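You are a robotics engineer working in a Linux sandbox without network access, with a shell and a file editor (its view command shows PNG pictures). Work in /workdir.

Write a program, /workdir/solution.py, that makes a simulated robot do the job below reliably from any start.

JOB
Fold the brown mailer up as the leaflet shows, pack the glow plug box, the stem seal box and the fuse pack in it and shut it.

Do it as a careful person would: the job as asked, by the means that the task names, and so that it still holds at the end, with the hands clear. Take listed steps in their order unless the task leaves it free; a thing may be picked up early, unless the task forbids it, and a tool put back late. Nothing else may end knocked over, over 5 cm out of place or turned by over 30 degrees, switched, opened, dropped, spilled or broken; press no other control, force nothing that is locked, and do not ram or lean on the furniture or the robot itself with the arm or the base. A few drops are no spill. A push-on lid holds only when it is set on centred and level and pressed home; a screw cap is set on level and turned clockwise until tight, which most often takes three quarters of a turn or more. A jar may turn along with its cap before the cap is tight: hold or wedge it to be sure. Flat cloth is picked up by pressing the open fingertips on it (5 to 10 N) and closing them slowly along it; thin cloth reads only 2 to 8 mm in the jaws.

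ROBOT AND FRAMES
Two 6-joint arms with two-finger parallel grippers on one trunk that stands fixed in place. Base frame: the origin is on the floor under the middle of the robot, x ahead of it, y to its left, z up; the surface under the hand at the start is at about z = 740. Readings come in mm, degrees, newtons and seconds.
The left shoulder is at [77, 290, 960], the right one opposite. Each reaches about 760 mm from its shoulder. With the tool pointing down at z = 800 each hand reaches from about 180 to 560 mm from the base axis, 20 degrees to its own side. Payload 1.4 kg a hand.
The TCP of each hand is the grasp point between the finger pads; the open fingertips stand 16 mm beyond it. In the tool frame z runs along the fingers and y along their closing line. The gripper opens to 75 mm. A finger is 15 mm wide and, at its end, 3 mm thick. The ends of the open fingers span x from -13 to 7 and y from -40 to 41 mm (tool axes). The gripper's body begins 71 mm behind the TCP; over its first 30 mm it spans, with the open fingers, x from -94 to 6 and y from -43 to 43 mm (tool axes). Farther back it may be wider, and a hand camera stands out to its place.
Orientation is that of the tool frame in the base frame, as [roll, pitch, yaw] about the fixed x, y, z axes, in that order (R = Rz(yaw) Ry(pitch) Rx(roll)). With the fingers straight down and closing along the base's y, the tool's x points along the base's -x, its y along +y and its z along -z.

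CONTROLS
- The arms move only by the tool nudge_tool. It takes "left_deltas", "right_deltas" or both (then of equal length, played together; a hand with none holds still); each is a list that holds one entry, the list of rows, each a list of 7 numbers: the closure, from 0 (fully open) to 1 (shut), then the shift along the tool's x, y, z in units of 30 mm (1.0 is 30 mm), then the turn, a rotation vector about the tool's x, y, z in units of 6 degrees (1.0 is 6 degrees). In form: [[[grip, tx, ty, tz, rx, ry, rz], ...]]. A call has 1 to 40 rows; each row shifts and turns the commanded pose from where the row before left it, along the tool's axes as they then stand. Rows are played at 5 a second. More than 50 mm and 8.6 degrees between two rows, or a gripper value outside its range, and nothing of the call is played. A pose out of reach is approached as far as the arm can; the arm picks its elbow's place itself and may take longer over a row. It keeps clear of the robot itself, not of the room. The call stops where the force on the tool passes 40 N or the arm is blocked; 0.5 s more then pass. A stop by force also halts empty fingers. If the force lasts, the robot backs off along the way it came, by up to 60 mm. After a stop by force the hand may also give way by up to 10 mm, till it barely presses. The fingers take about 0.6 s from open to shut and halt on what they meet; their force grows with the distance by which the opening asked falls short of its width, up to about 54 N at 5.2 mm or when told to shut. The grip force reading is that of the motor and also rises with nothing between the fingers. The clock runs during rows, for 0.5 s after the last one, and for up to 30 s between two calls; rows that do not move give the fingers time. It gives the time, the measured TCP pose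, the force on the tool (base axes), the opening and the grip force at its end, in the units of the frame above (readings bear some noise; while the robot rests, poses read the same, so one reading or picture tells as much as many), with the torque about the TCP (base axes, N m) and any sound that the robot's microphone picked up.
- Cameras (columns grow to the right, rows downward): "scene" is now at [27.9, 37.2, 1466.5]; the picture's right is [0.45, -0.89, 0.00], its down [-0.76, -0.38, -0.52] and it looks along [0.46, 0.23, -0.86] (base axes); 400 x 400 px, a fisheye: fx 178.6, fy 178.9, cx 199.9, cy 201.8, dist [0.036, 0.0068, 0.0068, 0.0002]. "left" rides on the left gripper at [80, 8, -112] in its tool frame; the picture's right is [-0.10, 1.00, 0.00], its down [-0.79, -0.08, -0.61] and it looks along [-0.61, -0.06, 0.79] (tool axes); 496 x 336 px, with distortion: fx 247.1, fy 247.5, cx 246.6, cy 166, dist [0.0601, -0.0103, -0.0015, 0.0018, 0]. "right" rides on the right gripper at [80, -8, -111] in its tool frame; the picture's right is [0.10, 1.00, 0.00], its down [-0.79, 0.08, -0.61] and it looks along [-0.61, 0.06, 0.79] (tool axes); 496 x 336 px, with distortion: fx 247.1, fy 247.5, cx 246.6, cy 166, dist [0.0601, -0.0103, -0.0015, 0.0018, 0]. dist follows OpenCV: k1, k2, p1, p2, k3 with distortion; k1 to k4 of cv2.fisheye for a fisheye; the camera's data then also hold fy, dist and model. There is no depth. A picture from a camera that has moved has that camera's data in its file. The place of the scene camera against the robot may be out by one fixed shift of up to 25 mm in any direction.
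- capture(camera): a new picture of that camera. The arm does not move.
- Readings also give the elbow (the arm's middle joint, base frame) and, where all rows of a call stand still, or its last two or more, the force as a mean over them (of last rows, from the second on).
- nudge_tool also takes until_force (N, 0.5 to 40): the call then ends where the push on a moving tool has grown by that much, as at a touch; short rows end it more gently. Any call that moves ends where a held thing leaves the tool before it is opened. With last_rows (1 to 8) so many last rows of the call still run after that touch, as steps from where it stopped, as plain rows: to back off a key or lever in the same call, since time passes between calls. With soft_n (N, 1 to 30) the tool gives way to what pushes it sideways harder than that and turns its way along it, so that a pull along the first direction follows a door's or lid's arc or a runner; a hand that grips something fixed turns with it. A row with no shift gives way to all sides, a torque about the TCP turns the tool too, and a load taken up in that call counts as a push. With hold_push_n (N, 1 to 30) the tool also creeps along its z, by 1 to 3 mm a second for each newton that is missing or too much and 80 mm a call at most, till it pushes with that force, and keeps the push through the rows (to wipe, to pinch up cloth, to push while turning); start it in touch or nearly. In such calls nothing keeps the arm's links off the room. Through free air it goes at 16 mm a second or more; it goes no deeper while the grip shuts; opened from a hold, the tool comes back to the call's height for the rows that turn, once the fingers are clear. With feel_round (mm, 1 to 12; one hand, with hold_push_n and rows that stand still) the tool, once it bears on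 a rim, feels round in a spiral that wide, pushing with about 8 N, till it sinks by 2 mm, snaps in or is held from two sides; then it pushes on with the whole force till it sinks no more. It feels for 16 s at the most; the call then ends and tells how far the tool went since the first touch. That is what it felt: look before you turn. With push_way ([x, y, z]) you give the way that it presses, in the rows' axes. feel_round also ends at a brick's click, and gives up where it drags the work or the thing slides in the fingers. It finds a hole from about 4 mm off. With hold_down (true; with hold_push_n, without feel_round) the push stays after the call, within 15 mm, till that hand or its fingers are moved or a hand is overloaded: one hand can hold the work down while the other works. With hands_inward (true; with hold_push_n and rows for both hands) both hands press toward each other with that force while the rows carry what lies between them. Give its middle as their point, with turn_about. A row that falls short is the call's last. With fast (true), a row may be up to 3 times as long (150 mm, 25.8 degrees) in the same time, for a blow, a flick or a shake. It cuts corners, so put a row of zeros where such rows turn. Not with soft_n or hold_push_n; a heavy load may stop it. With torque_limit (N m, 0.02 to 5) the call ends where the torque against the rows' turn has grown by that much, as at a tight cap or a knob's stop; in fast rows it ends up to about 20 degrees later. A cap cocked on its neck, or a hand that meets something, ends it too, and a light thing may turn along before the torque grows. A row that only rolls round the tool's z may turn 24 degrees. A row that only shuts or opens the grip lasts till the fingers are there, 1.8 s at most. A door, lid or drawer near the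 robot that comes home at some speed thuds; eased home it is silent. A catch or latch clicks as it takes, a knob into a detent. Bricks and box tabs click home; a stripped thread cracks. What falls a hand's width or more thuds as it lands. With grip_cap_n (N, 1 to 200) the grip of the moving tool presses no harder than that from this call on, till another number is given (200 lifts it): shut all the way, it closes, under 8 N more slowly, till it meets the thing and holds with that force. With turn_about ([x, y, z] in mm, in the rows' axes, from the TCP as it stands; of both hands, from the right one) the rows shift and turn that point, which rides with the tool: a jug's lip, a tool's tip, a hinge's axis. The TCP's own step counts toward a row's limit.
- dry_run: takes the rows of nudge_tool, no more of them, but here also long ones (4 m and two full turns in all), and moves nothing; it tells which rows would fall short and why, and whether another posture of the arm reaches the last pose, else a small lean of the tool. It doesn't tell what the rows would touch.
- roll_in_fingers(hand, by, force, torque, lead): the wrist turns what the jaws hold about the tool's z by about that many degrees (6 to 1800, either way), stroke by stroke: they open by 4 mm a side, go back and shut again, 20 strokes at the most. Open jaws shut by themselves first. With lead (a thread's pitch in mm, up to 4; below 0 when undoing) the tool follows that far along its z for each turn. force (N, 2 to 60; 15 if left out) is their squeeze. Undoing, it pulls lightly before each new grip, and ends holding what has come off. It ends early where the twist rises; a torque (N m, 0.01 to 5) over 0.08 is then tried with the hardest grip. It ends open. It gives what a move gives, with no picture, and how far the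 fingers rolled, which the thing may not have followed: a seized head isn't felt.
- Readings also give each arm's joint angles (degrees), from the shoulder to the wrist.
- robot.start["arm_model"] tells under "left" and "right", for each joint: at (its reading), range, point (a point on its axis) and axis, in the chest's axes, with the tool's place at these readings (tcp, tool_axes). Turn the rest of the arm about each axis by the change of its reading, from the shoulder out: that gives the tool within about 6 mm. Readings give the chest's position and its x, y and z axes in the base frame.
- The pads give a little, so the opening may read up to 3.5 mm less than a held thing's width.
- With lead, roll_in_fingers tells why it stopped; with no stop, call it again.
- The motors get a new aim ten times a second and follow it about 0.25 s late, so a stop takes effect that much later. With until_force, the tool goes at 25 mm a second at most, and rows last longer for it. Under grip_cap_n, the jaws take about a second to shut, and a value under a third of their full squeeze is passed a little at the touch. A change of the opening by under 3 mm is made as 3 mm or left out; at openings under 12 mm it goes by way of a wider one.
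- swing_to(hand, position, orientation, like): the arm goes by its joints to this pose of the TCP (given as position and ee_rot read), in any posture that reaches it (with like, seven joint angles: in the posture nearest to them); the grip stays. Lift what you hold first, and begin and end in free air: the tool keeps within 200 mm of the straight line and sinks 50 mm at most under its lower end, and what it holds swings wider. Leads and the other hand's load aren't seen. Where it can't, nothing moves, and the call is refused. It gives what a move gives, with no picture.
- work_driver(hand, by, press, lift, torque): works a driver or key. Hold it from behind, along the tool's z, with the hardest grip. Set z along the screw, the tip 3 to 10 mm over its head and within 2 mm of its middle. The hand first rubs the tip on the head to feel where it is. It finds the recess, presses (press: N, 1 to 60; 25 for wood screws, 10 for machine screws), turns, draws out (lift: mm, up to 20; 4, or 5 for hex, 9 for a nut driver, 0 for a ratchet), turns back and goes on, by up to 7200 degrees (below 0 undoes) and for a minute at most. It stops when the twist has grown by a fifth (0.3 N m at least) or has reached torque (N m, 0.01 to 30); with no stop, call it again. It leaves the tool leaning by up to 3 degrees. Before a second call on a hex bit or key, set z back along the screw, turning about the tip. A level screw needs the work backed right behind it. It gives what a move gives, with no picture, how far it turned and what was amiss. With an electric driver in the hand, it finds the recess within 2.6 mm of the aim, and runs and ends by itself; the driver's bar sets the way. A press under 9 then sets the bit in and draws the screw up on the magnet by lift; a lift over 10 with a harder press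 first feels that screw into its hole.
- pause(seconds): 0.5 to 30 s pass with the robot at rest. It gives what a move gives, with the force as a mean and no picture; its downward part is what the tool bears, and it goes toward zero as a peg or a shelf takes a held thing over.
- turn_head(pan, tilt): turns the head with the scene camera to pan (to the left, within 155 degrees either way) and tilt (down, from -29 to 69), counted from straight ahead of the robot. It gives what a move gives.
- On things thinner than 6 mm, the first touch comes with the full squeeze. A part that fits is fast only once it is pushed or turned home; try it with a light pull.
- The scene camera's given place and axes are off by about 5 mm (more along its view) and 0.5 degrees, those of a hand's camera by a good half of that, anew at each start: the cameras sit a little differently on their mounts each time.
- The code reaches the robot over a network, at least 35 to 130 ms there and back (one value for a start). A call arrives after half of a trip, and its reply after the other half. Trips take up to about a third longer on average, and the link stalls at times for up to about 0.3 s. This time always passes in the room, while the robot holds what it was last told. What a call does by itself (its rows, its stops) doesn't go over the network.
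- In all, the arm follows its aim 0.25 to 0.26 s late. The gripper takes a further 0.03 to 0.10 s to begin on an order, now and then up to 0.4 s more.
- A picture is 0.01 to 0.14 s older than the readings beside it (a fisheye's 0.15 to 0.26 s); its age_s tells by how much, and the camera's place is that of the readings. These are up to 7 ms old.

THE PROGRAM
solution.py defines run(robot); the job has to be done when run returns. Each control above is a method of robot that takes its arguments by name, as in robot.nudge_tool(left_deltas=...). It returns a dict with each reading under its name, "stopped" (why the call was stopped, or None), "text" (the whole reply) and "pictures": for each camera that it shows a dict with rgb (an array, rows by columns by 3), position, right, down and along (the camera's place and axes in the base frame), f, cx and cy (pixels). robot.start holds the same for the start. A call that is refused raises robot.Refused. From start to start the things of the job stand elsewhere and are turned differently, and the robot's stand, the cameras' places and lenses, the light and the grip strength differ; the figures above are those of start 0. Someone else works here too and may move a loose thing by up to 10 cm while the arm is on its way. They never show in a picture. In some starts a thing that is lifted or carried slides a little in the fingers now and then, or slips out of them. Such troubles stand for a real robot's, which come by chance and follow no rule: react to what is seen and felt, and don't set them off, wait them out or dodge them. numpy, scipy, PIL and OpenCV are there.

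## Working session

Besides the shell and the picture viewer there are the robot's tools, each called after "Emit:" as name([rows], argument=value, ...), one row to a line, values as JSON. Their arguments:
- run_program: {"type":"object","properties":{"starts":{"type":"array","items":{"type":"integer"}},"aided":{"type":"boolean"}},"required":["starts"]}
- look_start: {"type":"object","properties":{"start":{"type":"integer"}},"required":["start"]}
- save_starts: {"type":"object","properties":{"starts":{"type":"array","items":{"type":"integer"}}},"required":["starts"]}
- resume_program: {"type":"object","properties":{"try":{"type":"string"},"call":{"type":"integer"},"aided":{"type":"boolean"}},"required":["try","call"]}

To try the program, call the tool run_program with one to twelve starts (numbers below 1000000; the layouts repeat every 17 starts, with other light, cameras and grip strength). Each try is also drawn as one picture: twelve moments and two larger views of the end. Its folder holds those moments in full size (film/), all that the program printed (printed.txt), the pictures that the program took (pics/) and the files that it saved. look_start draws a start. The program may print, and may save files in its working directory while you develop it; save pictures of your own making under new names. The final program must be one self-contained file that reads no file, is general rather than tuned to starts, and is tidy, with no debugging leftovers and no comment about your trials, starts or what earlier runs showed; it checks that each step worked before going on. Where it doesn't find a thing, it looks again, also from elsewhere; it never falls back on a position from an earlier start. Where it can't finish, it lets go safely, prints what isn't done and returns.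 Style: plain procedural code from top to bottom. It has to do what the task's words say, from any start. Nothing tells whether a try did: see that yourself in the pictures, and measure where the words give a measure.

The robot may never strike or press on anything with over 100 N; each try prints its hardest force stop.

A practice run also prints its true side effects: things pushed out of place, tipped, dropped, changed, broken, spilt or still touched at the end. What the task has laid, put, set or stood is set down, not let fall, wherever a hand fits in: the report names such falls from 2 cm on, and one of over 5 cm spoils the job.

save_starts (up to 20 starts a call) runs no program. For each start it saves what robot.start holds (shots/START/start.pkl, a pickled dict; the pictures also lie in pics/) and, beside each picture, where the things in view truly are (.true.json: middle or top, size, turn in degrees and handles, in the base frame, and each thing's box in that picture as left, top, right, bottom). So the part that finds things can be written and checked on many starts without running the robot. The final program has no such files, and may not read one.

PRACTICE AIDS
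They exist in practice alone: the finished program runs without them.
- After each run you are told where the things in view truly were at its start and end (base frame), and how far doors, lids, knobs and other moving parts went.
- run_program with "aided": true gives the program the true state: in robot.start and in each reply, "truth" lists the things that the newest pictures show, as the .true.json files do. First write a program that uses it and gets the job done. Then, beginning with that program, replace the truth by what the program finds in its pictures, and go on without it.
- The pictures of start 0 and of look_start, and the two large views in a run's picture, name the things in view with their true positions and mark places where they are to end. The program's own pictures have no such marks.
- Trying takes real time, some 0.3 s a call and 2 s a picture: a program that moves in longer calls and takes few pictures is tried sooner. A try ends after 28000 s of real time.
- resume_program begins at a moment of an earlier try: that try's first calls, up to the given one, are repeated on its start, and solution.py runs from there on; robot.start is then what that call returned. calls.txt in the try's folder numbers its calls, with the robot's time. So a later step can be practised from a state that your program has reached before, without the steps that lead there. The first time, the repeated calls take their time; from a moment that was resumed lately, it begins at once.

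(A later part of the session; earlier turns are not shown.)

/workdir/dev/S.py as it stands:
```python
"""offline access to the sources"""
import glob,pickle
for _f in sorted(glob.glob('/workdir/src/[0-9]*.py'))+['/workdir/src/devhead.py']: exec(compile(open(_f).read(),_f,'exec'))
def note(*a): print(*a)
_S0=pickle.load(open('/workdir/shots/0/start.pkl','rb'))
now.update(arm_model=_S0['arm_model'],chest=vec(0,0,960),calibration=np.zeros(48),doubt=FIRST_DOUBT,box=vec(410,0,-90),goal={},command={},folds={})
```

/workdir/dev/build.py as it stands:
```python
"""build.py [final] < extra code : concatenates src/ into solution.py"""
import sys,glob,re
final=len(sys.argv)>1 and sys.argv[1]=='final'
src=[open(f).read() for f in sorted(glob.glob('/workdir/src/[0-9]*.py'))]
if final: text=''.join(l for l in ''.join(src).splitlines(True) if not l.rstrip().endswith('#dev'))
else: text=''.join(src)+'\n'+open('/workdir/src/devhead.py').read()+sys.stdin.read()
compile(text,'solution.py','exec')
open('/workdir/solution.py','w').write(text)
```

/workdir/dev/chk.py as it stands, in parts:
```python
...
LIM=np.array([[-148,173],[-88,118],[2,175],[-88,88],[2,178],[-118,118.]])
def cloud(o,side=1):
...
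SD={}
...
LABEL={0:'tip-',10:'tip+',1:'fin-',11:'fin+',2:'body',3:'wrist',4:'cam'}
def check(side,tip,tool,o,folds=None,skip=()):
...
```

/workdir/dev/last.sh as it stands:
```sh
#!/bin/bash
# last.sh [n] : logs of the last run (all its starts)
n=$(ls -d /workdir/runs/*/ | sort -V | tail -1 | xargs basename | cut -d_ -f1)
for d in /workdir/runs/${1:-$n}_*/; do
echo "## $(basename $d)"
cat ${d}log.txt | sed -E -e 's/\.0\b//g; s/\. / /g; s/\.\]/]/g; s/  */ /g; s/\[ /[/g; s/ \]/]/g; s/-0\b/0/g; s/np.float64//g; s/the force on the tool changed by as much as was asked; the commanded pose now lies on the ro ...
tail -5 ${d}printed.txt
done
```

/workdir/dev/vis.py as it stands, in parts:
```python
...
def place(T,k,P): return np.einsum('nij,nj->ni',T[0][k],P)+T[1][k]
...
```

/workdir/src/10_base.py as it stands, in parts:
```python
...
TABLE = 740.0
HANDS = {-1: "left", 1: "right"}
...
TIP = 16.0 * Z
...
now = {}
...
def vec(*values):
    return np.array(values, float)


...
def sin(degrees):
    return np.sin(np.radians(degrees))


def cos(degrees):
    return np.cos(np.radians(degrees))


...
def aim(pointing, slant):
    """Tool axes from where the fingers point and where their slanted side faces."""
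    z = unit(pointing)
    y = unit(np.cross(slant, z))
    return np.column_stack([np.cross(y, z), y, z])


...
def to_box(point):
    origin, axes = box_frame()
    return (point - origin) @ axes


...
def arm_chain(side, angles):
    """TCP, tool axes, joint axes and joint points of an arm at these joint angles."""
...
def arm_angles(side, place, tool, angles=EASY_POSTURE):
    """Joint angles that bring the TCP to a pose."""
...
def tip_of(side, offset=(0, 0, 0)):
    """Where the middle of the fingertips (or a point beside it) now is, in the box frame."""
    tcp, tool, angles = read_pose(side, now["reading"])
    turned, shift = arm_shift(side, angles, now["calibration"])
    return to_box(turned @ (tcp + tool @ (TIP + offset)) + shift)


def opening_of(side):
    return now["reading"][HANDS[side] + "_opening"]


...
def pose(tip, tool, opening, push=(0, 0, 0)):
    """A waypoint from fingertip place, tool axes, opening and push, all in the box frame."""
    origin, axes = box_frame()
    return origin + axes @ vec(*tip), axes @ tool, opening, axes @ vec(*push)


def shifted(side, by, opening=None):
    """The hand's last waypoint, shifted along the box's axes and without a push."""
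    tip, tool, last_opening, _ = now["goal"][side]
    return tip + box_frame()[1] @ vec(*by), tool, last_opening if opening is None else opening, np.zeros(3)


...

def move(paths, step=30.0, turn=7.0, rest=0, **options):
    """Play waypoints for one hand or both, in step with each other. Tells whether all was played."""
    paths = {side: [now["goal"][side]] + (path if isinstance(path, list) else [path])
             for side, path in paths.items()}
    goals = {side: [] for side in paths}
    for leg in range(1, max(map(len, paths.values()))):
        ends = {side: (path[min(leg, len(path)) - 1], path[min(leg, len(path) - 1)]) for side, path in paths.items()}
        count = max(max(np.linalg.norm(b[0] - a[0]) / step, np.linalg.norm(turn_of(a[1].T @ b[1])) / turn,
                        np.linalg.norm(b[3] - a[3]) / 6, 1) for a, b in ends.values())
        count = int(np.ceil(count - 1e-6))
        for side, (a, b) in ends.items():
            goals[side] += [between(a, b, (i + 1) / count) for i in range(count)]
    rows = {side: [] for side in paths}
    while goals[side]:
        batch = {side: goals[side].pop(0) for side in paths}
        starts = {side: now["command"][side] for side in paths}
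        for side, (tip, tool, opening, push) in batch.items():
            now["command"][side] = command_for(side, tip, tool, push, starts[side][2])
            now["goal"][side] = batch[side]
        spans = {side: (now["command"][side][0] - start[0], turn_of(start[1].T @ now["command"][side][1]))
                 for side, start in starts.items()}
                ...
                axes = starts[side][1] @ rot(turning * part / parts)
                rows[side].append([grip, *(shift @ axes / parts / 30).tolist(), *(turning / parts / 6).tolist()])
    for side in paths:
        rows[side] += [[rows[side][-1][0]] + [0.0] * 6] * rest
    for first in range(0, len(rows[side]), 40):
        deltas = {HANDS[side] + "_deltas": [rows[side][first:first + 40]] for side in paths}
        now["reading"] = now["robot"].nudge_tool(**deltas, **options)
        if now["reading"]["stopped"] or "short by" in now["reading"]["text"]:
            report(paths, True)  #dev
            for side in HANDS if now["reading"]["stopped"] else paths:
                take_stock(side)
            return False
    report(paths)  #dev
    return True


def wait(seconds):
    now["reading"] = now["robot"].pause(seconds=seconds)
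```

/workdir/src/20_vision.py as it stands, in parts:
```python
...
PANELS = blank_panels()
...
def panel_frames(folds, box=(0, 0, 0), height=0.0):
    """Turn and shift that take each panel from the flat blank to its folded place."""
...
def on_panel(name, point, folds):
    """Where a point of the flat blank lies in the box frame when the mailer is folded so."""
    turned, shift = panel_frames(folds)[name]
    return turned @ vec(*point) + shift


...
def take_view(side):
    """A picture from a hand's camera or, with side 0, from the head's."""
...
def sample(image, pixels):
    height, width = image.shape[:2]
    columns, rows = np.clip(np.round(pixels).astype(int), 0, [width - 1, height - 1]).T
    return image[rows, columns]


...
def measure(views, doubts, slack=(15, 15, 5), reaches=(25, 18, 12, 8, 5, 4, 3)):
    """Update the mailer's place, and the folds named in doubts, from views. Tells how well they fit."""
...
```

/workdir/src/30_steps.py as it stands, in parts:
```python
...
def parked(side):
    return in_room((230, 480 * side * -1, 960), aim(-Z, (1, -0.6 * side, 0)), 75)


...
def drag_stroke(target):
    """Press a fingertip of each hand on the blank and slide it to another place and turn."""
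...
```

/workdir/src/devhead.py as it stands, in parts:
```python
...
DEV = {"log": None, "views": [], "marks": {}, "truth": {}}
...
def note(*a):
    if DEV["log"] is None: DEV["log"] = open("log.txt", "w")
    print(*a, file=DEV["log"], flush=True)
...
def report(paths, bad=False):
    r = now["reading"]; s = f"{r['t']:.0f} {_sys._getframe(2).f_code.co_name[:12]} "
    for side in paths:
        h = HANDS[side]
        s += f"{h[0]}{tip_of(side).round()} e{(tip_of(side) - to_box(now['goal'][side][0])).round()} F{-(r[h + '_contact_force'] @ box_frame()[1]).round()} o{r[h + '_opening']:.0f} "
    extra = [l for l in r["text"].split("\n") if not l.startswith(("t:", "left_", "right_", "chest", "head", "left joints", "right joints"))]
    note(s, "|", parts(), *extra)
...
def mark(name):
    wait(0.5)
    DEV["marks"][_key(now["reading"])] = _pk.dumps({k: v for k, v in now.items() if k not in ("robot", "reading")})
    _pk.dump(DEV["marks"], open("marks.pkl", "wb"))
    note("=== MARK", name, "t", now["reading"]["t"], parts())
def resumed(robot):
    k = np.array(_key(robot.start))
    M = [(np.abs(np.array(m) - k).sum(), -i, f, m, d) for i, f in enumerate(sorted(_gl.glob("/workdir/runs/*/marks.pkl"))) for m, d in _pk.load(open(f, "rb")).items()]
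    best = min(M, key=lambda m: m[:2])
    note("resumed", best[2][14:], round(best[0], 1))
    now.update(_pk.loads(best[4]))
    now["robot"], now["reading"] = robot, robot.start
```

```bash
cd /workdir/dev && cat >> chk.py <<'E'
def grip(side,wall,th,phi,skew,slant,radius=30,y=112):
    way=1 if wall=='back' else -1
    axes,shift=panel_frames({wall:th,(wall+' ear',side):phi})[wall+' ear',side]
    tool=aim(axes@(-side*cos(skew),-way*sin(skew),0),axes@Y*way*slant)
    return axes@(side*(99.8+radius),way*y,1.5)+shift,tool
E
cat > t.py <<'E'
from chk import *
wall='front'
for skew in (40,50,55):
  for yaw in (-90,-100):
    s=''
    for th,phi,bx in ((0,50,480),(20,45,475),(40,30,460),(60,15,440),(90,0,410),(120,0,380),(130,0,370),(140,0,360)):
        now['box']=vec(bx,0,yaw)
        tip,tool=grip(1,wall,th,phi,skew,-1,26,110)
        f={'back':82,wall:th,('front ear',1):phi}
        o=check(1,tip,tool,24 if th==0 else 3,f,['front',('front ear',1)])
        h=[x for x in o['hits'] if x[1] not in('front ear+',) and x[1][:5] not in('outer','inner','top+')]
        s+=f" | {th}: m{o['m']}j{o['j']} z{o['z']} x{o['x']}"+(f" {h[0][1]}{h[0][0]}{h[0][2]}" if h and h[0][0]<12 else '')
    print(skew,yaw,s)
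E
python3 t.py
```

```text
40 -90  | 0: m18j2 z20 x200 | 20: m32j2 z51 x215 | 40: m39j2 z45 x233 | 60: m41j2 z21 x257 | 90: m26j5 z27 x306 | 120: m26j5 z2 x294 | 130: m27j5 z-7 x292 wing+0cam | 140: m18j3 z-15 x290 wing+1cam
40 -100  | 0: m14j2 z20 x160 | 20: m23j2 z51 x191 | 40: m27j2 z45 x208 | 60: m25j2 z21 x232 | 90: m5j5 z27 x254 | 120: m10j5 z2 x253 | 130: m12j5 z-7 x251 wing+0cam | 140: m15j5 z-15 x249 wing+1cam
50 -90  | 0: m6j3 z1 x165 | 20: m23j2 z49 x205 | 40: m31j2 z56 x221 | 60: m35j2 z40 x249 | 90: m22j5 z48 x306 | 120: m23j5 z20 x304 | 130: m24j3 z9 x305 wing+0cam | 140: m13j3 z-2 x306 wing+2cam
50 -100  | 0: m6j3 z1 x129 | 20: m18j2 z49 x184 | 40: m21j2 z56 x201 | 60: m22j2 z40 x230 | 90: m4j5 z48 x258 | 120: m9j5 z20 x263 | 130: m12j5 z9 x263 wing+0cam | 140: m15j5 z-2 x264 wing+2cam
55 -90  | 0: m-5j3 z-10 x150 | 20: m20j2 z48 x202 | 40: m28j2 z58 x217 | 60: m32j2 z49 x246 | 90: m20j5 z58 x306 | 120: m22j5 z29 x310 | 130: m22j3 z17 x312 wing+0cam | 140: m11j3 z5 x314 wing+1cam
55 -100  | 0: m-2j3 z-10 x116 | 20: m16j2 z48 x168 | 40: m19j2 z58 x200 | 60: m20j5 z49 x221 | 90: m3j5 z58 x261 | 120: m9j5 z29 x268 | 130: m12j5 z17 x270 wing+0cam | 140: m15j5 z5 x272 wing+1cam
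```

```bash
cd /workdir && cat > src/40_walls.py <<'E'


# ---------------------------------------------------------------- front and back wall

def finger(point, toward, tool, opening, push=(0, 0, 0)):
    """A waypoint that puts one finger's tip at a point: the finger that lies toward a direction."""
    across = tool[:, 1] * np.sign(tool[:, 1] @ toward)
    return pose(point - across * opening / 2, tool, opening, push)


def leaning(side, lean, slant=Y):
    """Tool axes for fingers that point down and by so many degrees inward from their own side."""
    return aim((-side * sin(lean), 0, -cos(lean)), slant)


def backed_off(side, distance, opening=None):
    """The hand's last waypoint, drawn back along the fingers."""
    tip, tool, last_opening, _ = now["goal"][side]
    return tip - distance * tool[:, 2], tool, last_opening if opening is None else opening, np.zeros(3)


def peel_ear(side, y):
    """Lift a flat ear by friction on its edge, so that it stays ajar. The other hand holds the blank."""
    out, length, opening, tool = side * X, 57, 30, leaning(side, 10)
    edge, spot, holder = vec(side * 157, y, 0), vec(-side * 10, y, 0), leaning(-side, 20)
    move({side: finger(edge + 7 * out + 45 * Z, out, tool, opening), -side: pose(spot + 45 * Z, holder, 0)})
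    move({side: finger(edge + 7 * out + 5 * Z, out, tool, opening), -side: pose(spot + 8 * Z, holder, 0)},
         step=15, rest=1)
    move({side: finger(edge + 7 * out - Z, out, tool, opening, -9 * Z),
          -side: pose(spot + 3 * Z, holder, 0, 3 * out - 17 * Z)}, step=3, rest=1)
    outer_finger = np.sign(tool[:, 1] @ out) * opening / 2 * Y
    edge[2] = tip_of(side, outer_finger)[2]
    move({side: [finger(edge + 7 * out, out, tool, opening, -2 * Z),
                 finger(edge, out, tool, opening, -10 * out - 2 * Z)]}, step=2, rest=1)
    hinge = vec(tip_of(side, outer_finger)[0], y, edge[2]) - length * out
    sweep = [hinge + length * (out * cos(angle) + Z * sin(angle)) for angle in range(0, 49, 4)]
    move({side: [finger(point, out, tool, opening, -10 * out) for point in sweep]}, step=4, rest=2)
    move({side: [finger(sweep[-1] + 4 * out + 4 * Z, out, tool, opening),
                 finger(sweep[-1] + 35 * out + 10 * Z, out, tool, opening)]}, step=8)


def ear_grip(side, wall, wall_angle, ear_angle, skew, slant, radius=30):
    """Fingertip place and tool axes for pinching an ear, at these angles of the wall and the ear."""
    way = 1 if wall == "back" else -1
    axes, shift = panel_frames({wall: wall_angle, (wall + " ear", side): ear_angle})[wall + " ear", side]
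    tool = aim(axes @ (-side * cos(skew), -way * sin(skew), 0), axes @ Y * way * slant)
    return axes @ (side * (99.8 + radius), way * 112, 1.5) + shift, tool


def pinch_lifted_ear(side, wall, skew, slant):
    """Slide one finger under an ear that stands ajar and pinch it."""
    out, opening = side * X, 24
    tip, tool = ear_grip(side, wall, 0, 45, skew, slant)
    under = tool[:, 1] * np.sign(tool[:, 1] @ out)
    move({side: [finger(vec(side * 175, tip[1], 30), out, tool, opening),
                 finger(vec(side * 166, tip[1], 7), out, tool, opening)]}, step=15, turn=6)
    move({side: [finger(vec(side * 140, tip[1], 8), out, tool, opening), pose(tip - 7 * under, tool, opening),
                 pose(tip - 3 * under, tool, 12), pose(tip, tool, 0)]}, step=6, rest=4)
    note("pinch", opening_of(side))  #dev
    return opening_of(side) > 1


def swing_wall(side, wall, stations, skew, slant, radius=30):
    """Turn a wall by its pinched ear. Each station gives the wall's angle, the ear's and the mailer's place."""
    path = []
    for a, b in zip(stations, stations[1:]):
        for wall_angle, ear_angle, *place in np.linspace(a, b, 5)[1:]:
            now["box"] = vec(*place)
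            path.append(pose(*ear_grip(side, wall, wall_angle, ear_angle, skew, slant, radius), 0))
    move({side: path}, step=12, turn=4, rest=2)
    now["folds"].update({wall: wall_angle - 6, (wall + " ear", side): ear_angle})


def press_wall(side, wall, last_angle):
    """Take a wall over from the other hand, which holds it leaning inward, and press it down flat."""
    way = 1 if wall == "back" else -1
    tool = leaning(side, 15, -side * X)

    def pressing(angle, gap=0):
        return on_panel(wall, (side * 35, way * 120, -gap), {wall: angle}) + way * 2 * Y

    angle = now["folds"][wall]
    move({side: [pose(pressing(angle, 15) + 90 * Z, tool, 0), pose(pressing(angle) + 15 * Z, tool, 0)]})
    move({side: pose(pressing(angle + 6), tool, 0, -6 * Z)}, step=5, rest=1)
    move({-side: backed_off(-side, 0, 30), side: pose(pressing(angle + 12), tool, 0, -6 * Z)}, rest=3)
    move({-side: backed_off(-side, 70)}, step=20)
    move({side: [pose(pressing(a), tool, 0, -6 * Z) for a in np.linspace(angle + 12, last_angle, 5)]}, step=6, rest=5)
    move({side: [pose(pressing(a), tool, 0) for a in np.linspace(last_angle, 110, 6)]
          + [pose(pressing(a, 12), tool, 0) for a in (100, 90)]}, step=8)
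E
python3 dev/build.py <<'E'
def run(robot):
    resumed(robot)
    b=now['box'].copy();c=vec(365,0,-92)
    swing_wall(1,'back',[(0,45,*b),(30,42,*(b+c)/2),(68,26,*c)],18,1)
    measure([take_view(0)],{'back':10,('back ear',1):10})
    th=now['folds']['back']
    tip,tool=ear_grip(-1,'back',th,0,52,-1,24)
    move({-1:[pose(tip-70*tool[:,2]+40*Z,tool,40),pose(tip-70*tool[:,2],tool,40)]},rest=1)
    measure([take_view(0),take_view(-1)],{'back':5,('back ear',1):5},(5,5,2),(12,8,5,4,3))
    th=now['folds']['back']
    tip,tool=ear_grip(-1,'back',th,0,52,-1,24)
    move({-1:[pose(tip-50*tool[:,2],tool,40),pose(tip,tool,40)]},step=12,rest=1)
    take_view(-1)
    move({-1:pose(tip,tool,0)},rest=4);note('pinch',opening_of(-1))
    move({1:backed_off(1,0,36)},rest=3)
    move({1:[backed_off(1,60),parked(1)]},step=25)
    mark('handed')
    b=now['box'].copy();c=vec(400,0,-90)
    swing_wall(-1,'back',[(th,0,*b),(100,0,*(b+c)/2),(138,0,*c)],52,-1,24)
    measure([take_view(0)],{'back':10})
    mark('over')
    press_wall(1,'back',165)
    take_view(0)
E
```

```text
(no output)
```

```bash
cd /workdir && grep -n pause runs/030_start0/calls.txt
```

```text
44:44 76.2 s pause
50:50 89.2 s pause
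65:65 118.5 s pause
```

Emit:
resume_program(try="030_start0", call=65, aided=true)

```text
start 0: the program ran to its end; ended at 161 s after 21 calls; force stops 0; side effects: none; picture: runs/031_start0/film.png
truly, at the start (base frame, mm): brown mailer middle [425.0, 25.0, 741.0], turned -102.0 degrees; glow plug box middle [462.0, 378.0, 748.0], turned -87.0 degrees; brown mailer inside top [428.0, 24.0, 743.0], turned -102.0 degrees; stem seal box middle [365.0, -343.0, 748.0], turned 170.0 degrees; fuse pack middle [514.0, -360.0, 748.0], turned 35.0 degrees; brown mailer right inner wall middle [380.0, -190.0, 741.0], turned to 0.0 degrees (shut 90.0, open 0.0); brown mailer right wall top middle [388.0, -151.0, 741.0], turned to 0.0 degrees (shut 90.0, open 0.0); brown mailer left front ear middle [356.0, 170.0, 741.0], turned to -0.0 degrees (shut 90.0, open 0.0); brown mailer front wall middle [329.0, 45.0, 741.0], turned to 0.0 degrees (shut 90.0, open 0.0); brown mailer right outer wall middle [396.0, -112.0, 741.0], turned to 0.0 degrees (shut 90.0, open 0.0); brown mailer right front ear middle [304.0, -80.0, 741.0], turned to -0.0 degrees (shut 90.0, open 0.0); brown mailer left outer wall middle [453.0, 162.0, 741.0], turned to 0.0 degrees (shut 90.0, open 0.0); brown mailer right back ear middle [493.0, -120.0, 741.0], turned to 0.0 degrees (shut 90.0, open 0.0); brown mailer left wall top middle [461.0, 201.0, 741.0], turned to 0.0 degrees (shut 90.0, open 0.0); brown mailer left inner wall middle [469.0, 239.0, 741.0], turned to 0.0 degrees (shut 90.0, open 0.0); brown mailer left back ear middle [545.0, 130.0, 741.0], turned to 0.0 degrees (shut 90.0, open 0.0)
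truly, at the end (base frame, mm): brown mailer middle [346.0, 14.0, 742.0], turned -99.0 degrees; glow plug box middle [462.0, 378.0, 748.0], turned -87.0 degrees; brown mailer inside top [350.0, 13.0, 743.0], turned -99.0 degrees; brown mailer back wall middle [439.0, -1.0, 759.0], turned to 28.4 degrees (shut 90.0, open 0.0); brown mailer lid middle [523.0, -14.0, 805.0], turned to -0.1 degrees (shut 90.0, open 0.0); brown mailer left wall top middle [375.0, 192.0, 742.0], turned to -0.1 degrees (shut 90.0, open 0.0); brown mailer left outer wall middle [368.0, 152.0, 742.0], turned to 0.0 degrees (shut 90.0, open 0.0); brown mailer left inner wall middle [381.0, 230.0, 741.0], turned to 0.1 degrees (shut 90.0, open 0.0); brown mailer left back ear middle [458.0, 126.0, 758.0], turned to -0.4 degrees (shut 90.0, open 0.0); brown mailer right lid wing middle [504.0, -132.0, 805.0], turned to 0.0 degrees (shut 90.0, open 0.0); brown mailer right back ear middle [413.0, -124.0, 768.0], turned to 22.6 degrees (shut 90.0, open 0.0); brown mailer left front ear middle [271.0, 155.0, 742.0], turned to 0.7 degrees (shut 90.0, open 0.0); brown mailer tuck flap middle [603.0, -27.0, 849.0], turned to 0.0 degrees (shut 90.0, open 0.0); brown mailer left lid wing middle [542.0, 104.0, 805.0], turned to 0.0 degrees (shut 90.0, open 0.0); brown mailer right outer wall middle [324.0, -124.0, 742.0], turned to 0.2 degrees (shut 90.0, open 0.0); brown mailer front wall middle [250.0, 29.0, 742.0], turned to 0.7 degrees (shut 90.0, open 0.0)
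truly, parts that move: brown mailer right inner wall turns from 90 (shut) to 0 (open) degrees: 0 at the start, -0.1 to 0 on the way, -0.1 at the end; brown mailer right wall top turns from 90 (shut) to 0 (open) degrees: 0 at the start, -0.1 to 0.1 on the way, -0.1 at the end; brown mailer left front ear turns from 90 (shut) to 0 (open) degrees: -0 at the start, -0 to 0.7 on the way, 0.7 at the end; brown mailer front wall turns from 90 (shut) to 0 (open) degrees: 0 at the start, 0 to 0.8 on the way, 0.7 at the end; brown mailer right outer wall turns from 90 (shut) to 0 (open) degrees: 0 at the start, 0 to 0.3 on the way, 0.2 at the end; brown mailer right front ear turns from 90 (shut) to 0 (open) degrees: -0 at the start, -0 to 0.4 on the way, 0.4 at the end; brown mailer left outer wall turns from 90 (shut) to 0 (open) degrees: 0 at the start, 0 to 0.7 on the way, 0 at the end; brown mailer right back ear turns from 90 (shut) to 0 (open) degrees: 0 at the start, 0 to 47 on the way, 22.6 at the end
```

```bash
cd /workdir && dev/last.sh
```

```text
## 031_start0
resumed 030_start0/marks.pkl 0.3
124 swing_wall r[124 58 53] e[-3 -10 0] F[1 -2 0] o2 | box(361,7,-94) B=63 Rbe=24
measured [356.9 10.5 -93.5] {'back': 62, 'back ear+': 26} 240 of 378
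126 run l[-330 -36 179] e[-163 -146 84] F[-1 2 0] o40 | box(362,7,-94) B=63 Rbe=24 left hand out of reach, approached as far as the arm can: row 7 (row 7: joint 4 at its end (1 is at the shoulder); short by 19 mm and 4 degrees)
measured [355.8 5.8 -93.8] {'back': 64, 'back ear+': 26} 396 of 600
129 run l[-256 20 136] e[-132 -64 90] F[0 5 0] o40 | box(362,7,-94) B=63 Rbe=24 left hand out of reach, approached as far as the arm can: row 10 (row 10: joint 4 at its end (1 is at the shoulder); short by 12 mm and 2 degrees)
131 run l[-124 82 47] e[0 -2 1] F[1 5 -2] o0 | box(364,7,-94) B=63 Lbe=-4 Rbe=24
pinch 0
133 run r[128 78 53] e[-1 -4 0] F[1 0 -1] o36 | box(355,13,-99 z30 t29) B=29 Rbe=23
137 run r[493 -89 219] e[0 4 -1] F[2 2 2] o75 | box(355,13,-99 z30 t29) B=29 Rbe=23
=== MARK handed t 138.4 box(355,13,-99 z30 t29) B=29 Rbe=23
144 swing_wall l[-122 25 36] e[2 1 0] F[1 -2 -2] o0 | box(346,14,-99) B=28 Rbe=23
measured [376.8 19.5 -90.3] {'back': 132} 34 of 341
=== MARK over t 145.5 box(346,14,-99) B=28 Rbe=23
150 press_wall r[38 23 63] e[3 -3 2] F[-1 0 -1] o0 | box(346,14,-99) B=28 Rbe=23
152 press_wall r[38 18 40] e[3 -3 -2] F[0 -1 -2] o0 | box(346,14,-99) B=28 Rbe=23
153 press_wall l[-102 48 35] e[3 1 0] F[1 0 -3] o30 r[38 14 35] e[3 -3 -3] F[1 -1 -2] o0 | box(346,14,-99) B=28 Rbe=23
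155 press_wall l[-147 12 72] e[1 7 0] F[-1 0 4] o30 | box(346,14,-99) B=28 Rbe=23
157 press_wall r[38 5 16] e[3 -3 -2] F[-1 0 -3] o0 | box(346,14,-99) B=28 Rbe=23
161 press_wall r[34 78 62] e[-1 1 2] F[-2 7 0] o0 | box(346,14,-99) B=28 Rbe=23
```

```bash
cd /workdir/dev && sed -i 's/^def grip(/def grip_(/' chk.py && cat > t.py <<'E'
from chk import *
print('stage1 end')
for skew in (18,25,32):
  for phi in (15,25,35):
    s=''
    for th in (60,70,76,82):
        now['box']=vec(360,0,-85)
        tip,tool=ear_grip(1,'back',th,phi,skew,1)
        o=check(1,tip,tool,3,{'back':th,('back ear',1):phi},['back',('back ear',1)])
        h=[x for x in o['hits'] if x[1][:5] not in('outer','inner','top+','back ')]
        s+=f" | {th}: m{o['m']}j{o['j']} z{o['z']}"+(f" {h[0][1]}{h[0][0]}{h[0][2]}" if h and h[0][0]<12 else '')
    print(skew,phi,s)
print('handover')
for bx,yaw in ((360,-90),(360,-80),(340,-85),(380,-75)):
  for skew in (45,52):
    s=''
    now['box']=vec(bx,0,yaw)
    for th in (62,70):
        tip,tool=ear_grip(-1,'back',th,0,skew,-1,24)
        for d in (vec(0,0,0),vec(-55,0,0),vec(-90,0,50)):
            o=check(-1,tip+d,tool,40);s+=f" | {th}: m{o['m']}j{o['j']} z{o['z']}"
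    print(bx,yaw,skew,s)
E
python3 t.py
```

```text
stage1 end
18 15  | 60: m21j4 z-2 | 70: m21j4 z-6 | 76: m21j4 z-9 | 82: m20j4 z-11
18 25  | 60: m29j4 z15 | 70: m29j4 z5 | 76: m29j4 z-1 | 82: m29j4 z-7
18 35  | 60: m38j4 z30 | 70: m39j4 z16 | 76: m37j2 z7 | 82: m32j2 z-2
25 15  | 60: m27j4 z16 wing+3fin- | 70: m27j4 z13 wing+3fin- | 76: m27j4 z11 wing+3fin- | 82: m27j4 z9 wing+3fin-
25 25  | 60: m33j4 z33 wing+7fin- | 70: m34j4 z25 wing+7fin- | 76: m34j4 z19 wing+7fin- | 82: m34j4 z14 wing+7fin-
25 35  | 60: m42j4 z47 | 70: m43j4 z36 | 76: m42j2 z27 | 82: m36j2 z18
32 15  | 60: m33j4 z34 wing+1fin- | 70: m33j4 z33 wing+1fin- | 76: m33j4 z31 wing+1fin- | 82: m34j4 z29 wing+1fin-
32 25  | 60: m38j4 z49 wing+0fin- | 70: m39j4 z44 wing+0fin- | 76: m39j4 z40 wing+0fin- | 82: m40j4 z34 wing+0fin-
32 35  | 60: m46j4 z64 wing+3body | 70: m47j4 z54 wing+3body | 76: m48j4 z47 wing+3body | 82: m41j2 z39 wing+3body
handover
360 -90 45  | 62: m20j3 z14 | 62: m12j3 z14 | 62: m1j3 z64 | 70: m25j5 z22 | 70: m24j3 z22 | 70: m12j3 z72
360 -90 52  | 62: m17j3 z27 | 62: m11j3 z27 | 62: m0j3 z77 | 70: m23j5 z36 | 70: m23j3 z36 | 70: m12j3 z86
360 -80 45  | 62: m15j5 z14 | 62: m26j5 z14 | 62: m18j3 z64 | 70: m14j5 z22 | 70: m26j5 z22 | 70: m28j3 z72
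360 -80 52  | 62: m14j5 z27 | 62: m24j5 z27 | 62: m16j3 z77 | 70: m13j5 z36 | 70: m24j5 z36 | 70: m26j3 z86
340 -85 45  | 62: m20j5 z14 | 62: m25j3 z14 | 62: m13j3 z64 | 70: m20j5 z22 | 70: m31j5 z22 | 70: m23j3 z72
340 -85 52  | 62: m19j5 z27 | 62: m23j3 z27 | 62: m12j3 z77 | 70: m18j5 z36 | 70: m28j5 z36 | 70: m22j3 z86
380 -75 45  | 62: m9j5 z14 | 62: m21j5 z14 | 62: m23j3 z64 | 70: m7j5 z22 | 70: m20j5 z22 | 70: m28j5 z72
380 -75 52  | 62: m9j5 z27 | 62: m20j5 z27 | 62: m21j3 z77 | 70: m7j5 z36 | 70: m19j5 z36 | 70: m26j5 z86
```

```bash
cd /workdir && python3 - <<'E'
s=open('src/10_base.py').read()
s=s.replace('''def wait(seconds):''','''def travel(goals):
    """Take hands through free air by turning all joints evenly, which keeps the joints off their ends."""
    paths = {}
    for side, (tip, tool, opening, push) in goals.items():
        stations = np.linspace(now["command"][side][2], arm_angles(side, tip - tool @ TIP, tool), 6)[1:-1]
        poses = [arm_chain(side, angles)[:2] for angles in stations]
        paths[side] = [(tcp + axes @ TIP, axes, opening, push) for tcp, axes in poses] + [goals[side]]
    return move(paths, step=45, rest=1)


def wait(seconds):''')
open('src/10_base.py','w').write(s)
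s=open('src/40_walls.py').read()
s=s.replace('''    move({side: [pose(pressing(angle, 15) + 90 * Z, tool, 0), pose(pressing(angle) + 15 * Z, tool, 0)]})
''','''    travel({side: pose(pressing(angle) + 130 * Z + 150 * side * X + way * 40 * Y, tool, 0)})
    move({side: [pose(pressing(angle, 15) + 90 * Z, tool, 0), pose(pressing(angle) + 15 * Z, tool, 0)]})
''')
open('src/40_walls.py','w').write(s)
E
python3 dev/build.py <<'E'
def run(robot):
    resumed(robot)
    peel_ear(1,97)
    pinch_lifted_ear(1,'back',24,1)
    move({-1:[shifted(-1,(0,0,0)),shifted(-1,(-30,0,60))]});travel({-1:parked(-1)})
    b=now['box'].copy();c=vec(370,0,-85)
    swing_wall(1,'back',[(0,45,*b),(40,42,*(b+c)/2),(82,35,*c)],24,1)
    measure([take_view(0)],{'back':10,('back ear',1):10})
    th=now['folds']['back']
    tip,tool=ear_grip(-1,'back',th,0,52,-1,24)
    travel({-1:pose(tip+vec(-90,0,40),tool,40)})
    measure([take_view(0),take_view(-1)],{'back':5,('back ear',1):5},(5,5,2),(12,8,5,4,3))
    th=now['folds']['back']
    tip,tool=ear_grip(-1,'back',th,0,52,-1,24)
    move({-1:[pose(tip-55*X,tool,40),pose(tip,tool,40)]},step=12,rest=1)
    take_view(-1)
    move({-1:pose(tip,tool,0)},rest=4);note('pinch',opening_of(-1))
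    move({1:backed_off(1,0,36)},rest=3)
    move({1:backed_off(1,60)},step=25);travel({1:parked(1)})
    mark('handed')
    b=now['box'].copy();c=vec(400,0,-90)
    swing_wall(-1,'back',[(th,0,*b),(105,0,*(b+c)/2),(138,0,*c)],52,-1,24)
    measure([take_view(0)],{'back':10})
    mark('over')
    press_wall(1,'back',165)
    take_view(0)
E
```

```text
(no output)
```

Emit:
resume_program(try="027_start0", call=50, aided=true)

```text
start 0: the program ran to its end; ended at 162 s after 33 calls; force stops 0; side effects: none; picture: runs/032_start0/film.png
truly, at the start (base frame, mm): brown mailer middle [425.0, 25.0, 741.0], turned -102.0 degrees; glow plug box middle [462.0, 378.0, 748.0], turned -87.0 degrees; brown mailer inside top [428.0, 24.0, 743.0], turned -102.0 degrees; stem seal box middle [365.0, -343.0, 748.0], turned 170.0 degrees; fuse pack middle [514.0, -360.0, 748.0], turned 35.0 degrees; brown mailer right inner wall middle [380.0, -190.0, 741.0], turned to 0.0 degrees (shut 90.0, open 0.0); brown mailer right wall top middle [388.0, -151.0, 741.0], turned to 0.0 degrees (shut 90.0, open 0.0); brown mailer left front ear middle [356.0, 170.0, 741.0], turned to -0.0 degrees (shut 90.0, open 0.0); brown mailer front wall middle [329.0, 45.0, 741.0], turned to 0.0 degrees (shut 90.0, open 0.0); brown mailer right outer wall middle [396.0, -112.0, 741.0], turned to 0.0 degrees (shut 90.0, open 0.0); brown mailer right front ear middle [304.0, -80.0, 741.0], turned to -0.0 degrees (shut 90.0, open 0.0); brown mailer left outer wall middle [453.0, 162.0, 741.0], turned to 0.0 degrees (shut 90.0, open 0.0); brown mailer right back ear middle [493.0, -120.0, 741.0], turned to 0.0 degrees (shut 90.0, open 0.0); brown mailer left wall top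 middle [461.0, 201.0, 741.0], turned to 0.0 degrees (shut 90.0, open 0.0); brown mailer left inner wall middle [469.0, 239.0, 741.0], turned to 0.0 degrees (shut 90.0, open 0.0); brown mailer left back ear middle [545.0, 130.0, 741.0], turned to 0.0 degrees (shut 90.0, open 0.0)
truly, at the end (base frame, mm): brown mailer middle [381.0, -11.0, 742.0], turned -97.0 degrees; glow plug box middle [462.0, 378.0, 748.0], turned -87.0 degrees; brown mailer inside top [385.0, -11.0, 743.0], turned -97.0 degrees; brown mailer left wall top middle [404.0, 168.0, 742.0], turned to 0.1 degrees (shut 90.0, open 0.0); brown mailer back wall middle [479.0, -23.0, 741.0], turned to -0.0 degrees (shut 90.0, open 0.0); brown mailer left inner wall middle [409.0, 207.0, 742.0], turned to 0.0 degrees (shut 90.0, open 0.0); brown mailer left outer wall middle [399.0, 128.0, 742.0], turned to 0.0 degrees (shut 90.0, open 0.0); brown mailer right back ear middle [461.0, -148.0, 751.0], turned to 20.0 degrees (shut 90.0, open 0.0); brown mailer left front ear middle [302.0, 128.0, 742.0], turned to 0.0 degrees (shut 90.0, open 0.0); brown mailer lid middle [574.0, -35.0, 742.0], turned to 0.0 degrees (shut 90.0, open 0.0); brown mailer right outer wall middle [364.0, -149.0, 742.0], turned to -0.0 degrees (shut 90.0, open 0.0); brown mailer left back ear middle [493.0, 104.0, 742.0], turned to 0.0 degrees (shut 90.0, open 0.0); brown mailer right lid wing middle [559.0, -154.0, 742.0], turned to 0.0 degrees (shut 90.0, open 0.0); brown mailer right wall top middle [358.0, -189.0, 742.0], turned to 0.1 degrees (shut 90.0, open 0.0); brown mailer front wall middle [284.0, 2.0, 742.0], turned to 0.0 degrees (shut 90.0, open 0.0); brown mailer right front ear middle [269.0, -125.0, 742.0], turned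 to 0.0 degrees (shut 90.0, open 0.0)
truly, parts that move: brown mailer right inner wall turns from 90 (shut) to 0 (open) degrees: 0 at the start, 0 to 0 on the way, 0 at the end; brown mailer right wall top turns from 90 (shut) to 0 (open) degrees: 0 at the start, 0 to 0.1 on the way, 0.1 at the end; brown mailer left front ear turns from 90 (shut) to 0 (open) degrees: -0 at the start, -0 to -0 on the way, 0 at the end; brown mailer front wall turns from 90 (shut) to 0 (open) degrees: 0 at the start, 0 to 0 on the way, 0 at the end; brown mailer right outer wall turns from 90 (shut) to 0 (open) degrees: 0 at the start, 0 to 0 on the way, -0 at the end; brown mailer right front ear turns from 90 (shut) to 0 (open) degrees: -0 at the start, -0 to -0 on the way, 0 at the end; brown mailer left outer wall turns from 90 (shut) to 0 (open) degrees: 0 at the start, 0 to 0 on the way, 0 at the end; brown mailer right back ear turns from 90 (shut) to 0 (open) degrees: 0 at the start, 0 to 47.4 on the way, 20 at the end
```

```bash
cd /workdir && dev/last.sh | tail -n +6
```

```text
99 peel_ear r[136 98 3] e[-6 1 2] F[-9 -1 -6] o30 | box(380,-14,-97) 
103 peel_ear r[115 99 44] e[-2 2 1] F[-9 0 -6] o30 | box(381,-11,-97) Rbe=47
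104 peel_ear r[152 96 51] e[-1 -1 -2] F[2 -3 0] o30 | box(381,-11,-97) Rbe=20
107 pinch_lifted r[166 111 39] e[8 -1 23] F[0 7 -1] o24 | box(381,-11,-97) Rbe=20 right hand out of reach, approached as far as the arm can: row 8 (row 8: joint 4 at its end (1 is at the shoulder); short by 3 mm and 4 degrees)
109 pinch_lifted r[146 107 28] e[25 -5 5] F[0 6 -2] o24 | box(381,-11,-97) Rbe=20 right hand out of reach, approached as far as the arm can: row 5 (row 5: joint 4 at its end (1 is at the shoulder); short by 6 mm and 1 degrees)
pinch 23.7
110 run l[-40 100 58] e[0 3 -5] F[-1 -2 2] o0 | box(381,-11,-97) Rbe=20
114 travel l[-469 -204 220] e[0 1 0] F[2 -2 -1] o75 | box(381,-11,-97) Rbe=20
120 swing_wall r[124 50 53] e[0 -1 -1] F[0 -2 0] o0 | box(381,-11,-97) Rbe=20
measured [375.6 -7.7 -97] {'back': 85, 'back ear+': 34} 166 of 358
124 travel l[-216 63 92] e[-2 -3 0] F[-1 5 0] o40 | box(381,-11,-97) Rbe=20
measured [375.5 -8.9 -97.6] {'back': 85, 'back ear+': 34} 393 of 801
127 run l[-126 63 48] e[-2 -2 -4] F[2 -5 2] o40 | box(381,-11,-97) Rbe=20
129 run l[-125 64 48] e[-1 -2 -4] F[1 -1 2] o0 | box(381,-11,-97) Rbe=20
pinch 0
130 run r[101 70 54] e[-1 -1 0] F[1 2 1] o36 | box(381,-11,-97) Rbe=20
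132 run r[151 57 83] e[-1 3 0] F[1 -2 2] o36 | box(381,-11,-97) Rbe=20
136 travel r[486 -79 218] e[-1 2 -2] F[0 -1 3] o75 | box(381,-11,-97) Rbe=20
=== MARK handed t 137 box(381,-11,-97) Rbe=20
142 swing_wall l[-123 22 36] e[1 -2 1] F[0 0 -2] o0 | box(381,-11,-97) Rbe=20
measured [376 -7 -96.8] {'back': 132} 114 of 337
=== MARK over t 143.2 box(381,-11,-97) Rbe=20
148 travel r[186 63 176] e[1 -2 0] F[1 -2 -1] o0 | box(381,-11,-97) Rbe=20
150 press_wall r[37 23 64] e[2 -3 3] F[0 0 0] o0 | box(381,-11,-97) Rbe=20
152 press_wall r[36 18 41] e[1 -3 -1] F[-2 3 -1] o0 | box(381,-11,-97) Rbe=20
154 press_wall l[-136 30 35] e[0 -2 -1] F[0 0 -2] o30 r[37 14 38] e[2 -3 0] F[1 -1 -1] o0 | box(381,-11,-97) Rbe=20
155 press_wall l[-176 -9 73] e[-2 4 0] F[-2 -1 2] o30 | box(381,-11,-97) Rbe=20
158 press_wall r[37 4 18] e[2 -3 0] F[0 -1 -1] o0 | box(381,-11,-97) Rbe=20
162 press_wall r[34 78 63] e[-1 1 3] F[-3 4 0] o0 | box(381,-11,-97) Rbe=20
```

```bash
cd /workdir && python3 - <<'E'
s=open('src/10_base.py').read()
a=s.index('def move(paths');b=s.index('    rows = {side: [] for side in paths}')
body=s[a:b]
s=s[:a]+'''def fine_steps(paths, step, turn):
    """Cut the hands' ways through their waypoints into short steps, as many for each hand."""
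'''+body.split('"""\n',1)[1]+'''    return goals


def move(paths, step=30.0, turn=7.0, rest=0, **options):
    """Play waypoints for one hand or both, in step with each other. Tells whether all was played."""
    goals = fine_steps(paths, step, turn)
'''+s[b:]
s=s.replace('''            report(paths, True)  #dev
''','''            report(paths, True)  #dev
            assert not DEV.get("strict", 1)  #dev
''')
open('src/10_base.py','w').write(s)
E
cat > dev/fake.py <<'E'
"""fake robot: checks joint margins, table clearance, panel hits and hand gaps of every move"""
from chk import *
import sys,types
CL={}
def _cloud(o,side):
    k=(round(o/3)*3,side)
    if k not in CL: CL[k]=cloud(*k)
    return CL[k]
VERB=dict(all=False)
def _state(side,g,q):
    tip,T,o,_=g;q=arm_angles(side,tip-T@TIP,T,q);c=arm_chain(side,q)
    mg=np.minimum(q-LIM[:,0],LIM[:,1]-q);m=mg.min() if np.linalg.norm(c[0]-tip+T@TIP)<2 else -99
    P,lab=_cloud(o,side);return q,m,int(mg.argmin()),P@T.T+tip,lab
def move(paths,step=30.,turn=7.,rest=0,**k):
    goals=fine_steps(paths,max(step,10),max(turn,5));f=sys._getframe(1)
    if f.f_code.co_name=='travel': f=f.f_back
    M={s:(99,0) for s in paths};Zc={s:999 for s in paths};H={s:{} for s in paths};G=999;XB={s:999 for s in paths}
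    for i in range(len(next(iter(goals.values())))):
        for s in paths:
            q,m,j,P,lab=_state(s,goals[s][i],now['command'][s][2]);now['goal'][s]=goals[s][i];now['command'][s]=(0,0,q);now['P'][s]=P
            M[s]=min(M[s],(round(m),j));far=lab%10>0;Zc[s]=min(Zc[s],round(P[far,2].min()-TABLE))
            near=(np.abs(P[:,1])<190)&(P[:,2]<900)
            if near.any(): XB[s]=min(XB[s],round(P[near,0].min()))
            B=to_box(P)
            for n,(R,t) in panel_frames(now['folds']).items():
                if abs(R[2,2])>.99 and t[2]<1 and now['folds'].get(n,0)==0 and abs(on_panel(n,(*PANELS[n][3][1],0),now['folds'])[2])<5: continue
                Q=(B[far]-t)@R;d=np.hypot(sample(SD[n],Q[:,:2]+500),np.maximum(np.abs(Q[:,2]-1.5)-1.5,0));a=d.argmin()
                nm=(n if isinstance(n,str) else n[0]+'-+'[n[1]>0])
                if d[a]<H[s].get(nm,(7,))[0]: H[s][nm]=(round(float(d[a])),LABEL[lab[far][a]])
        if len(now['P'])==2: G=min(G,round(cKDTree(now['P'][1][::3]).query(now['P'][-1][::3])[0].min()))
    out=''
    for s in paths:
        w=(f" m{M[s][0]}j{M[s][1]}" if M[s][0]<15 else '')+(f" z{Zc[s]}" if Zc[s]<12 else '')+(f" x{XB[s]}" if XB[s]<215 else '')+''.join(f" {n}:{v[0]}{v[1]}" for n,v in H[s].items())
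        if w: out+=' '+HANDS[s][0]+w
    if G<50: out+=f' gap{G}'
    if out or VERB['all']: print(f"{f.f_code.co_name}:{f.f_lineno}",out)
    return True
def tip_of(side,offset=(0,0,0)): g=now['goal'][side];return to_box(g[0]+g[1]@vec(*offset))
def opening_of(side): return 2.
def take_view(s): return None
def measure(*a,**k): return 1.
def mark(n): print('--',n)
def note(*a): pass
def wait(s): pass
def start(box,folds={}):
    now.update(box=vec(*box),folds=dict(folds),P={})
    for s in HANDS:
        now['goal'][s]=parked(s);g=now['goal'][s];now['command'][s]=(0,0,arm_angles(s,g[0]-g[1]@TIP,g[1]))
import S as _S
for _n in 'move tip_of opening_of take_view measure mark note wait'.split(): setattr(_S,_n,globals()[_n])
E
cd dev && cat > t.py <<'E'
from fake import *
for box in ((375,-11,-97),(350,0,-100),(360,0,-108)):
  for skew in (18,24):
    print('##',box,skew);start(box)
    peel_ear(1,97)
    pinch_lifted_ear(1,'back',skew,1)
E
python3 t.py
```

```text
## (375, -11, -97) 18
pinch_lifted_ear:55  r m9j3
pinch_lifted_ear:57  r m13j3
## (375, -11, -97) 24
pinch_lifted_ear:55  r m-99j3 z7
pinch_lifted_ear:57  r m-99j3 z7
## (350, 0, -100) 18
## (350, 0, -100) 24
pinch_lifted_ear:55  r m11j3 z7
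pinch_lifted_ear:57  r z7
## (360, 0, -108) 18
## (360, 0, -108) 24
pinch_lifted_ear:55  r z7
pinch_lifted_ear:57  r z7
```

```bash
cd /workdir && python3 - <<'E'
s=open('src/30_steps.py').read()
s+='''

def slide_blank(target):
    for _ in range(12):
        miss = target - now["box"]
        if np.hypot(*miss[:2]) < 10 and abs(miss[2]) < 3:
            return
        drag_stroke(now["box"] + miss * min(1, 30 / abs(miss[2]), 120 / np.hypot(*miss[:2])))
'''
open('src/30_steps.py','w').write(s)
s=open('src/40_walls.py').read()
s+='''

def withdraw(side, by):
    """Move a hand clear of the mailer, then to its parking place."""
    move({side: shifted(side, by)}, step=20)
    travel({side: parked(side)})


def fold_back_wall():
    peel_ear(1, 97)
    pinch_lifted_ear(1, "back", 21, 1)
    withdraw(-1, (-30, 0, 70))
    first, middle, last = now["box"].copy(), vec(370, 0, -87), vec(420, 0, -90)
    swing_wall(1, "back", [(0, 45, *first), (40, 42, *(first + middle) / 2), (78, 38, *middle)], 21, 1)
    measure([take_view(0)], {"back": 10, ("back ear", 1): 10})
    tip, tool = ear_grip(-1, "back", now["folds"]["back"], 0, 52, -1, 24)
    travel({-1: pose(tip + vec(-90, 0, 40), tool, 40)})
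    measure([take_view(0), take_view(-1)], {"back": 5, ("back ear", 1): 5}, (5, 5, 2), (12, 8, 5, 4, 3))
    tip, tool = ear_grip(-1, "back", now["folds"]["back"], 0, 52, -1, 24)
    move({-1: [pose(tip - 55 * X, tool, 40), pose(tip, tool, 40)]}, step=12, rest=1)
    move({-1: pose(tip, tool, 0)}, rest=4)
    note("pinch", opening_of(-1))  #dev
    move({1: backed_off(1, 0, 36)}, rest=3)
    move({1: backed_off(1, 60)}, step=20)
    travel({1: parked(1)})
    mark("handed")  #dev
    first = now["box"].copy()
    swing_wall(-1, "back", [(now["folds"]["back"], 0, *first), (105, 0, *(first + last) / 2), (138, 0, *last)], 52, -1, 24)
    measure([take_view(0)], {"back": 10})
    mark("over")  #dev
    press_wall(1, "back", 165)
    withdraw(1, (60, 40, 50))
    withdraw(-1, (-30, 0, 40))
    now["folds"]["back"] = 85
    measure([take_view(0)], {"back": 10})
'''
open('src/40_walls.py','w').write(s)
E
cd dev && cat > t.py <<'E'
from fake import *
start((355,0,-103));fold_back_wall()
E
python3 t.py; grep -n "" ../src/40_walls.py | sed -n '72,90p'
```

```text
pinch_lifted_ear:55  r z11
withdraw:96  l m13j3
fold_back_wall:107  l m13j3
fold_back_wall:115  r m13j3
-- handed
swing_wall:70  l z5
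-- over
press_wall:83  r m13j3
press_wall:86  l z5 r lid:2fin+
press_wall:88  r lid:0fin+ back:0fin-
press_wall:89  r back:0fin- lid:0fin-
withdraw:95  r m8j3
withdraw:96  r m9j3
withdraw:96  l m13j3
72:
73:
74:def press_wall(side, wall, last_angle):
75:    """Take a wall over from the other hand, which holds it leaning inward, and press it down flat."""
76:    way = 1 if wall == "back" else -1
77:    tool = leaning(side, 15, -side * X)
78:
79:    def pressing(angle, gap=0):
80:        return on_panel(wall, (side * 35, way * 120, -gap), {wall: angle}) + way * 2 * Y
81:
82:    angle = now["folds"][wall]
83:    travel({side: pose(pressing(angle) + 130 * Z + 150 * side * X + way * 40 * Y, tool, 0)})
84:    move({side: [pose(pressing(angle, 15) + 90 * Z, tool, 0), pose(pressing(angle) + 15 * Z, tool, 0)]})
85:    move({side: pose(pressing(angle + 6), tool, 0, -6 * Z)}, step=5, rest=1)
86:    move({-side: backed_off(-side, 0, 30), side: pose(pressing(angle + 12), tool, 0, -6 * Z)}, rest=3)
87:    move({-side: backed_off(-side, 70)}, step=20)
88:    move({side: [pose(pressing(a), tool, 0, -6 * Z) for a in np.linspace(angle + 12, last_angle, 5)]}, step=6, rest=5)
89:    move({side: [pose(pressing(a), tool, 0) for a in np.linspace(last_angle, 110, 6)]
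90:          + [pose(pressing(a, 12), tool, 0) for a in (100, 90)]}, step=8)
```

```bash
cd /workdir && python3 - <<'E'
s=open('src/40_walls.py').read()
s=s.replace("tool = leaning(side, 15, -side * X)","tool = leaning(side, 25, -side * X)")
s=s.replace("vec(420, 0, -90)","vec(390, 0, -92)")
s=s.replace('''          + [pose(pressing(a, 12), tool, 0) for a in (100, 90)]}, step=8)''','''          + [pose(pressing(100, 25) + 20 * side * X, tool, 0)]}, step=8)''')
s=s.replace('''    withdraw(1, (60, 40, 50))
    withdraw(-1, (-30, 0, 40))
    now["folds"]["back"] = 85
''','''    now["folds"]["back"] = 85
    withdraw(1, (150, 15, 0))
    withdraw(-1, (-30, 0, 40))
''')
open('src/40_walls.py','w').write(s)
E
cd dev && python3 t.py | tail -8; cd ..; python3 dev/build.py <<'E'
def run(robot):
    resumed(robot)
    slide_blank(vec(355,0,-103));mark('placed')
    fold_back_wall()
    mark('back')
E
```

```text
press_wall:83  r m14j3
press_wall:85  r lid:7fin+
press_wall:86  l z5 r lid:1fin+
press_wall:88  r lid:0fin+ back:0fin-
press_wall:89  r back:0fin- lid:0fin-
withdraw:95  r lid:0fin+ tuck:0wrist wing+:0fin+
withdraw:96  r m13j3
withdraw:96  l m13j3
```

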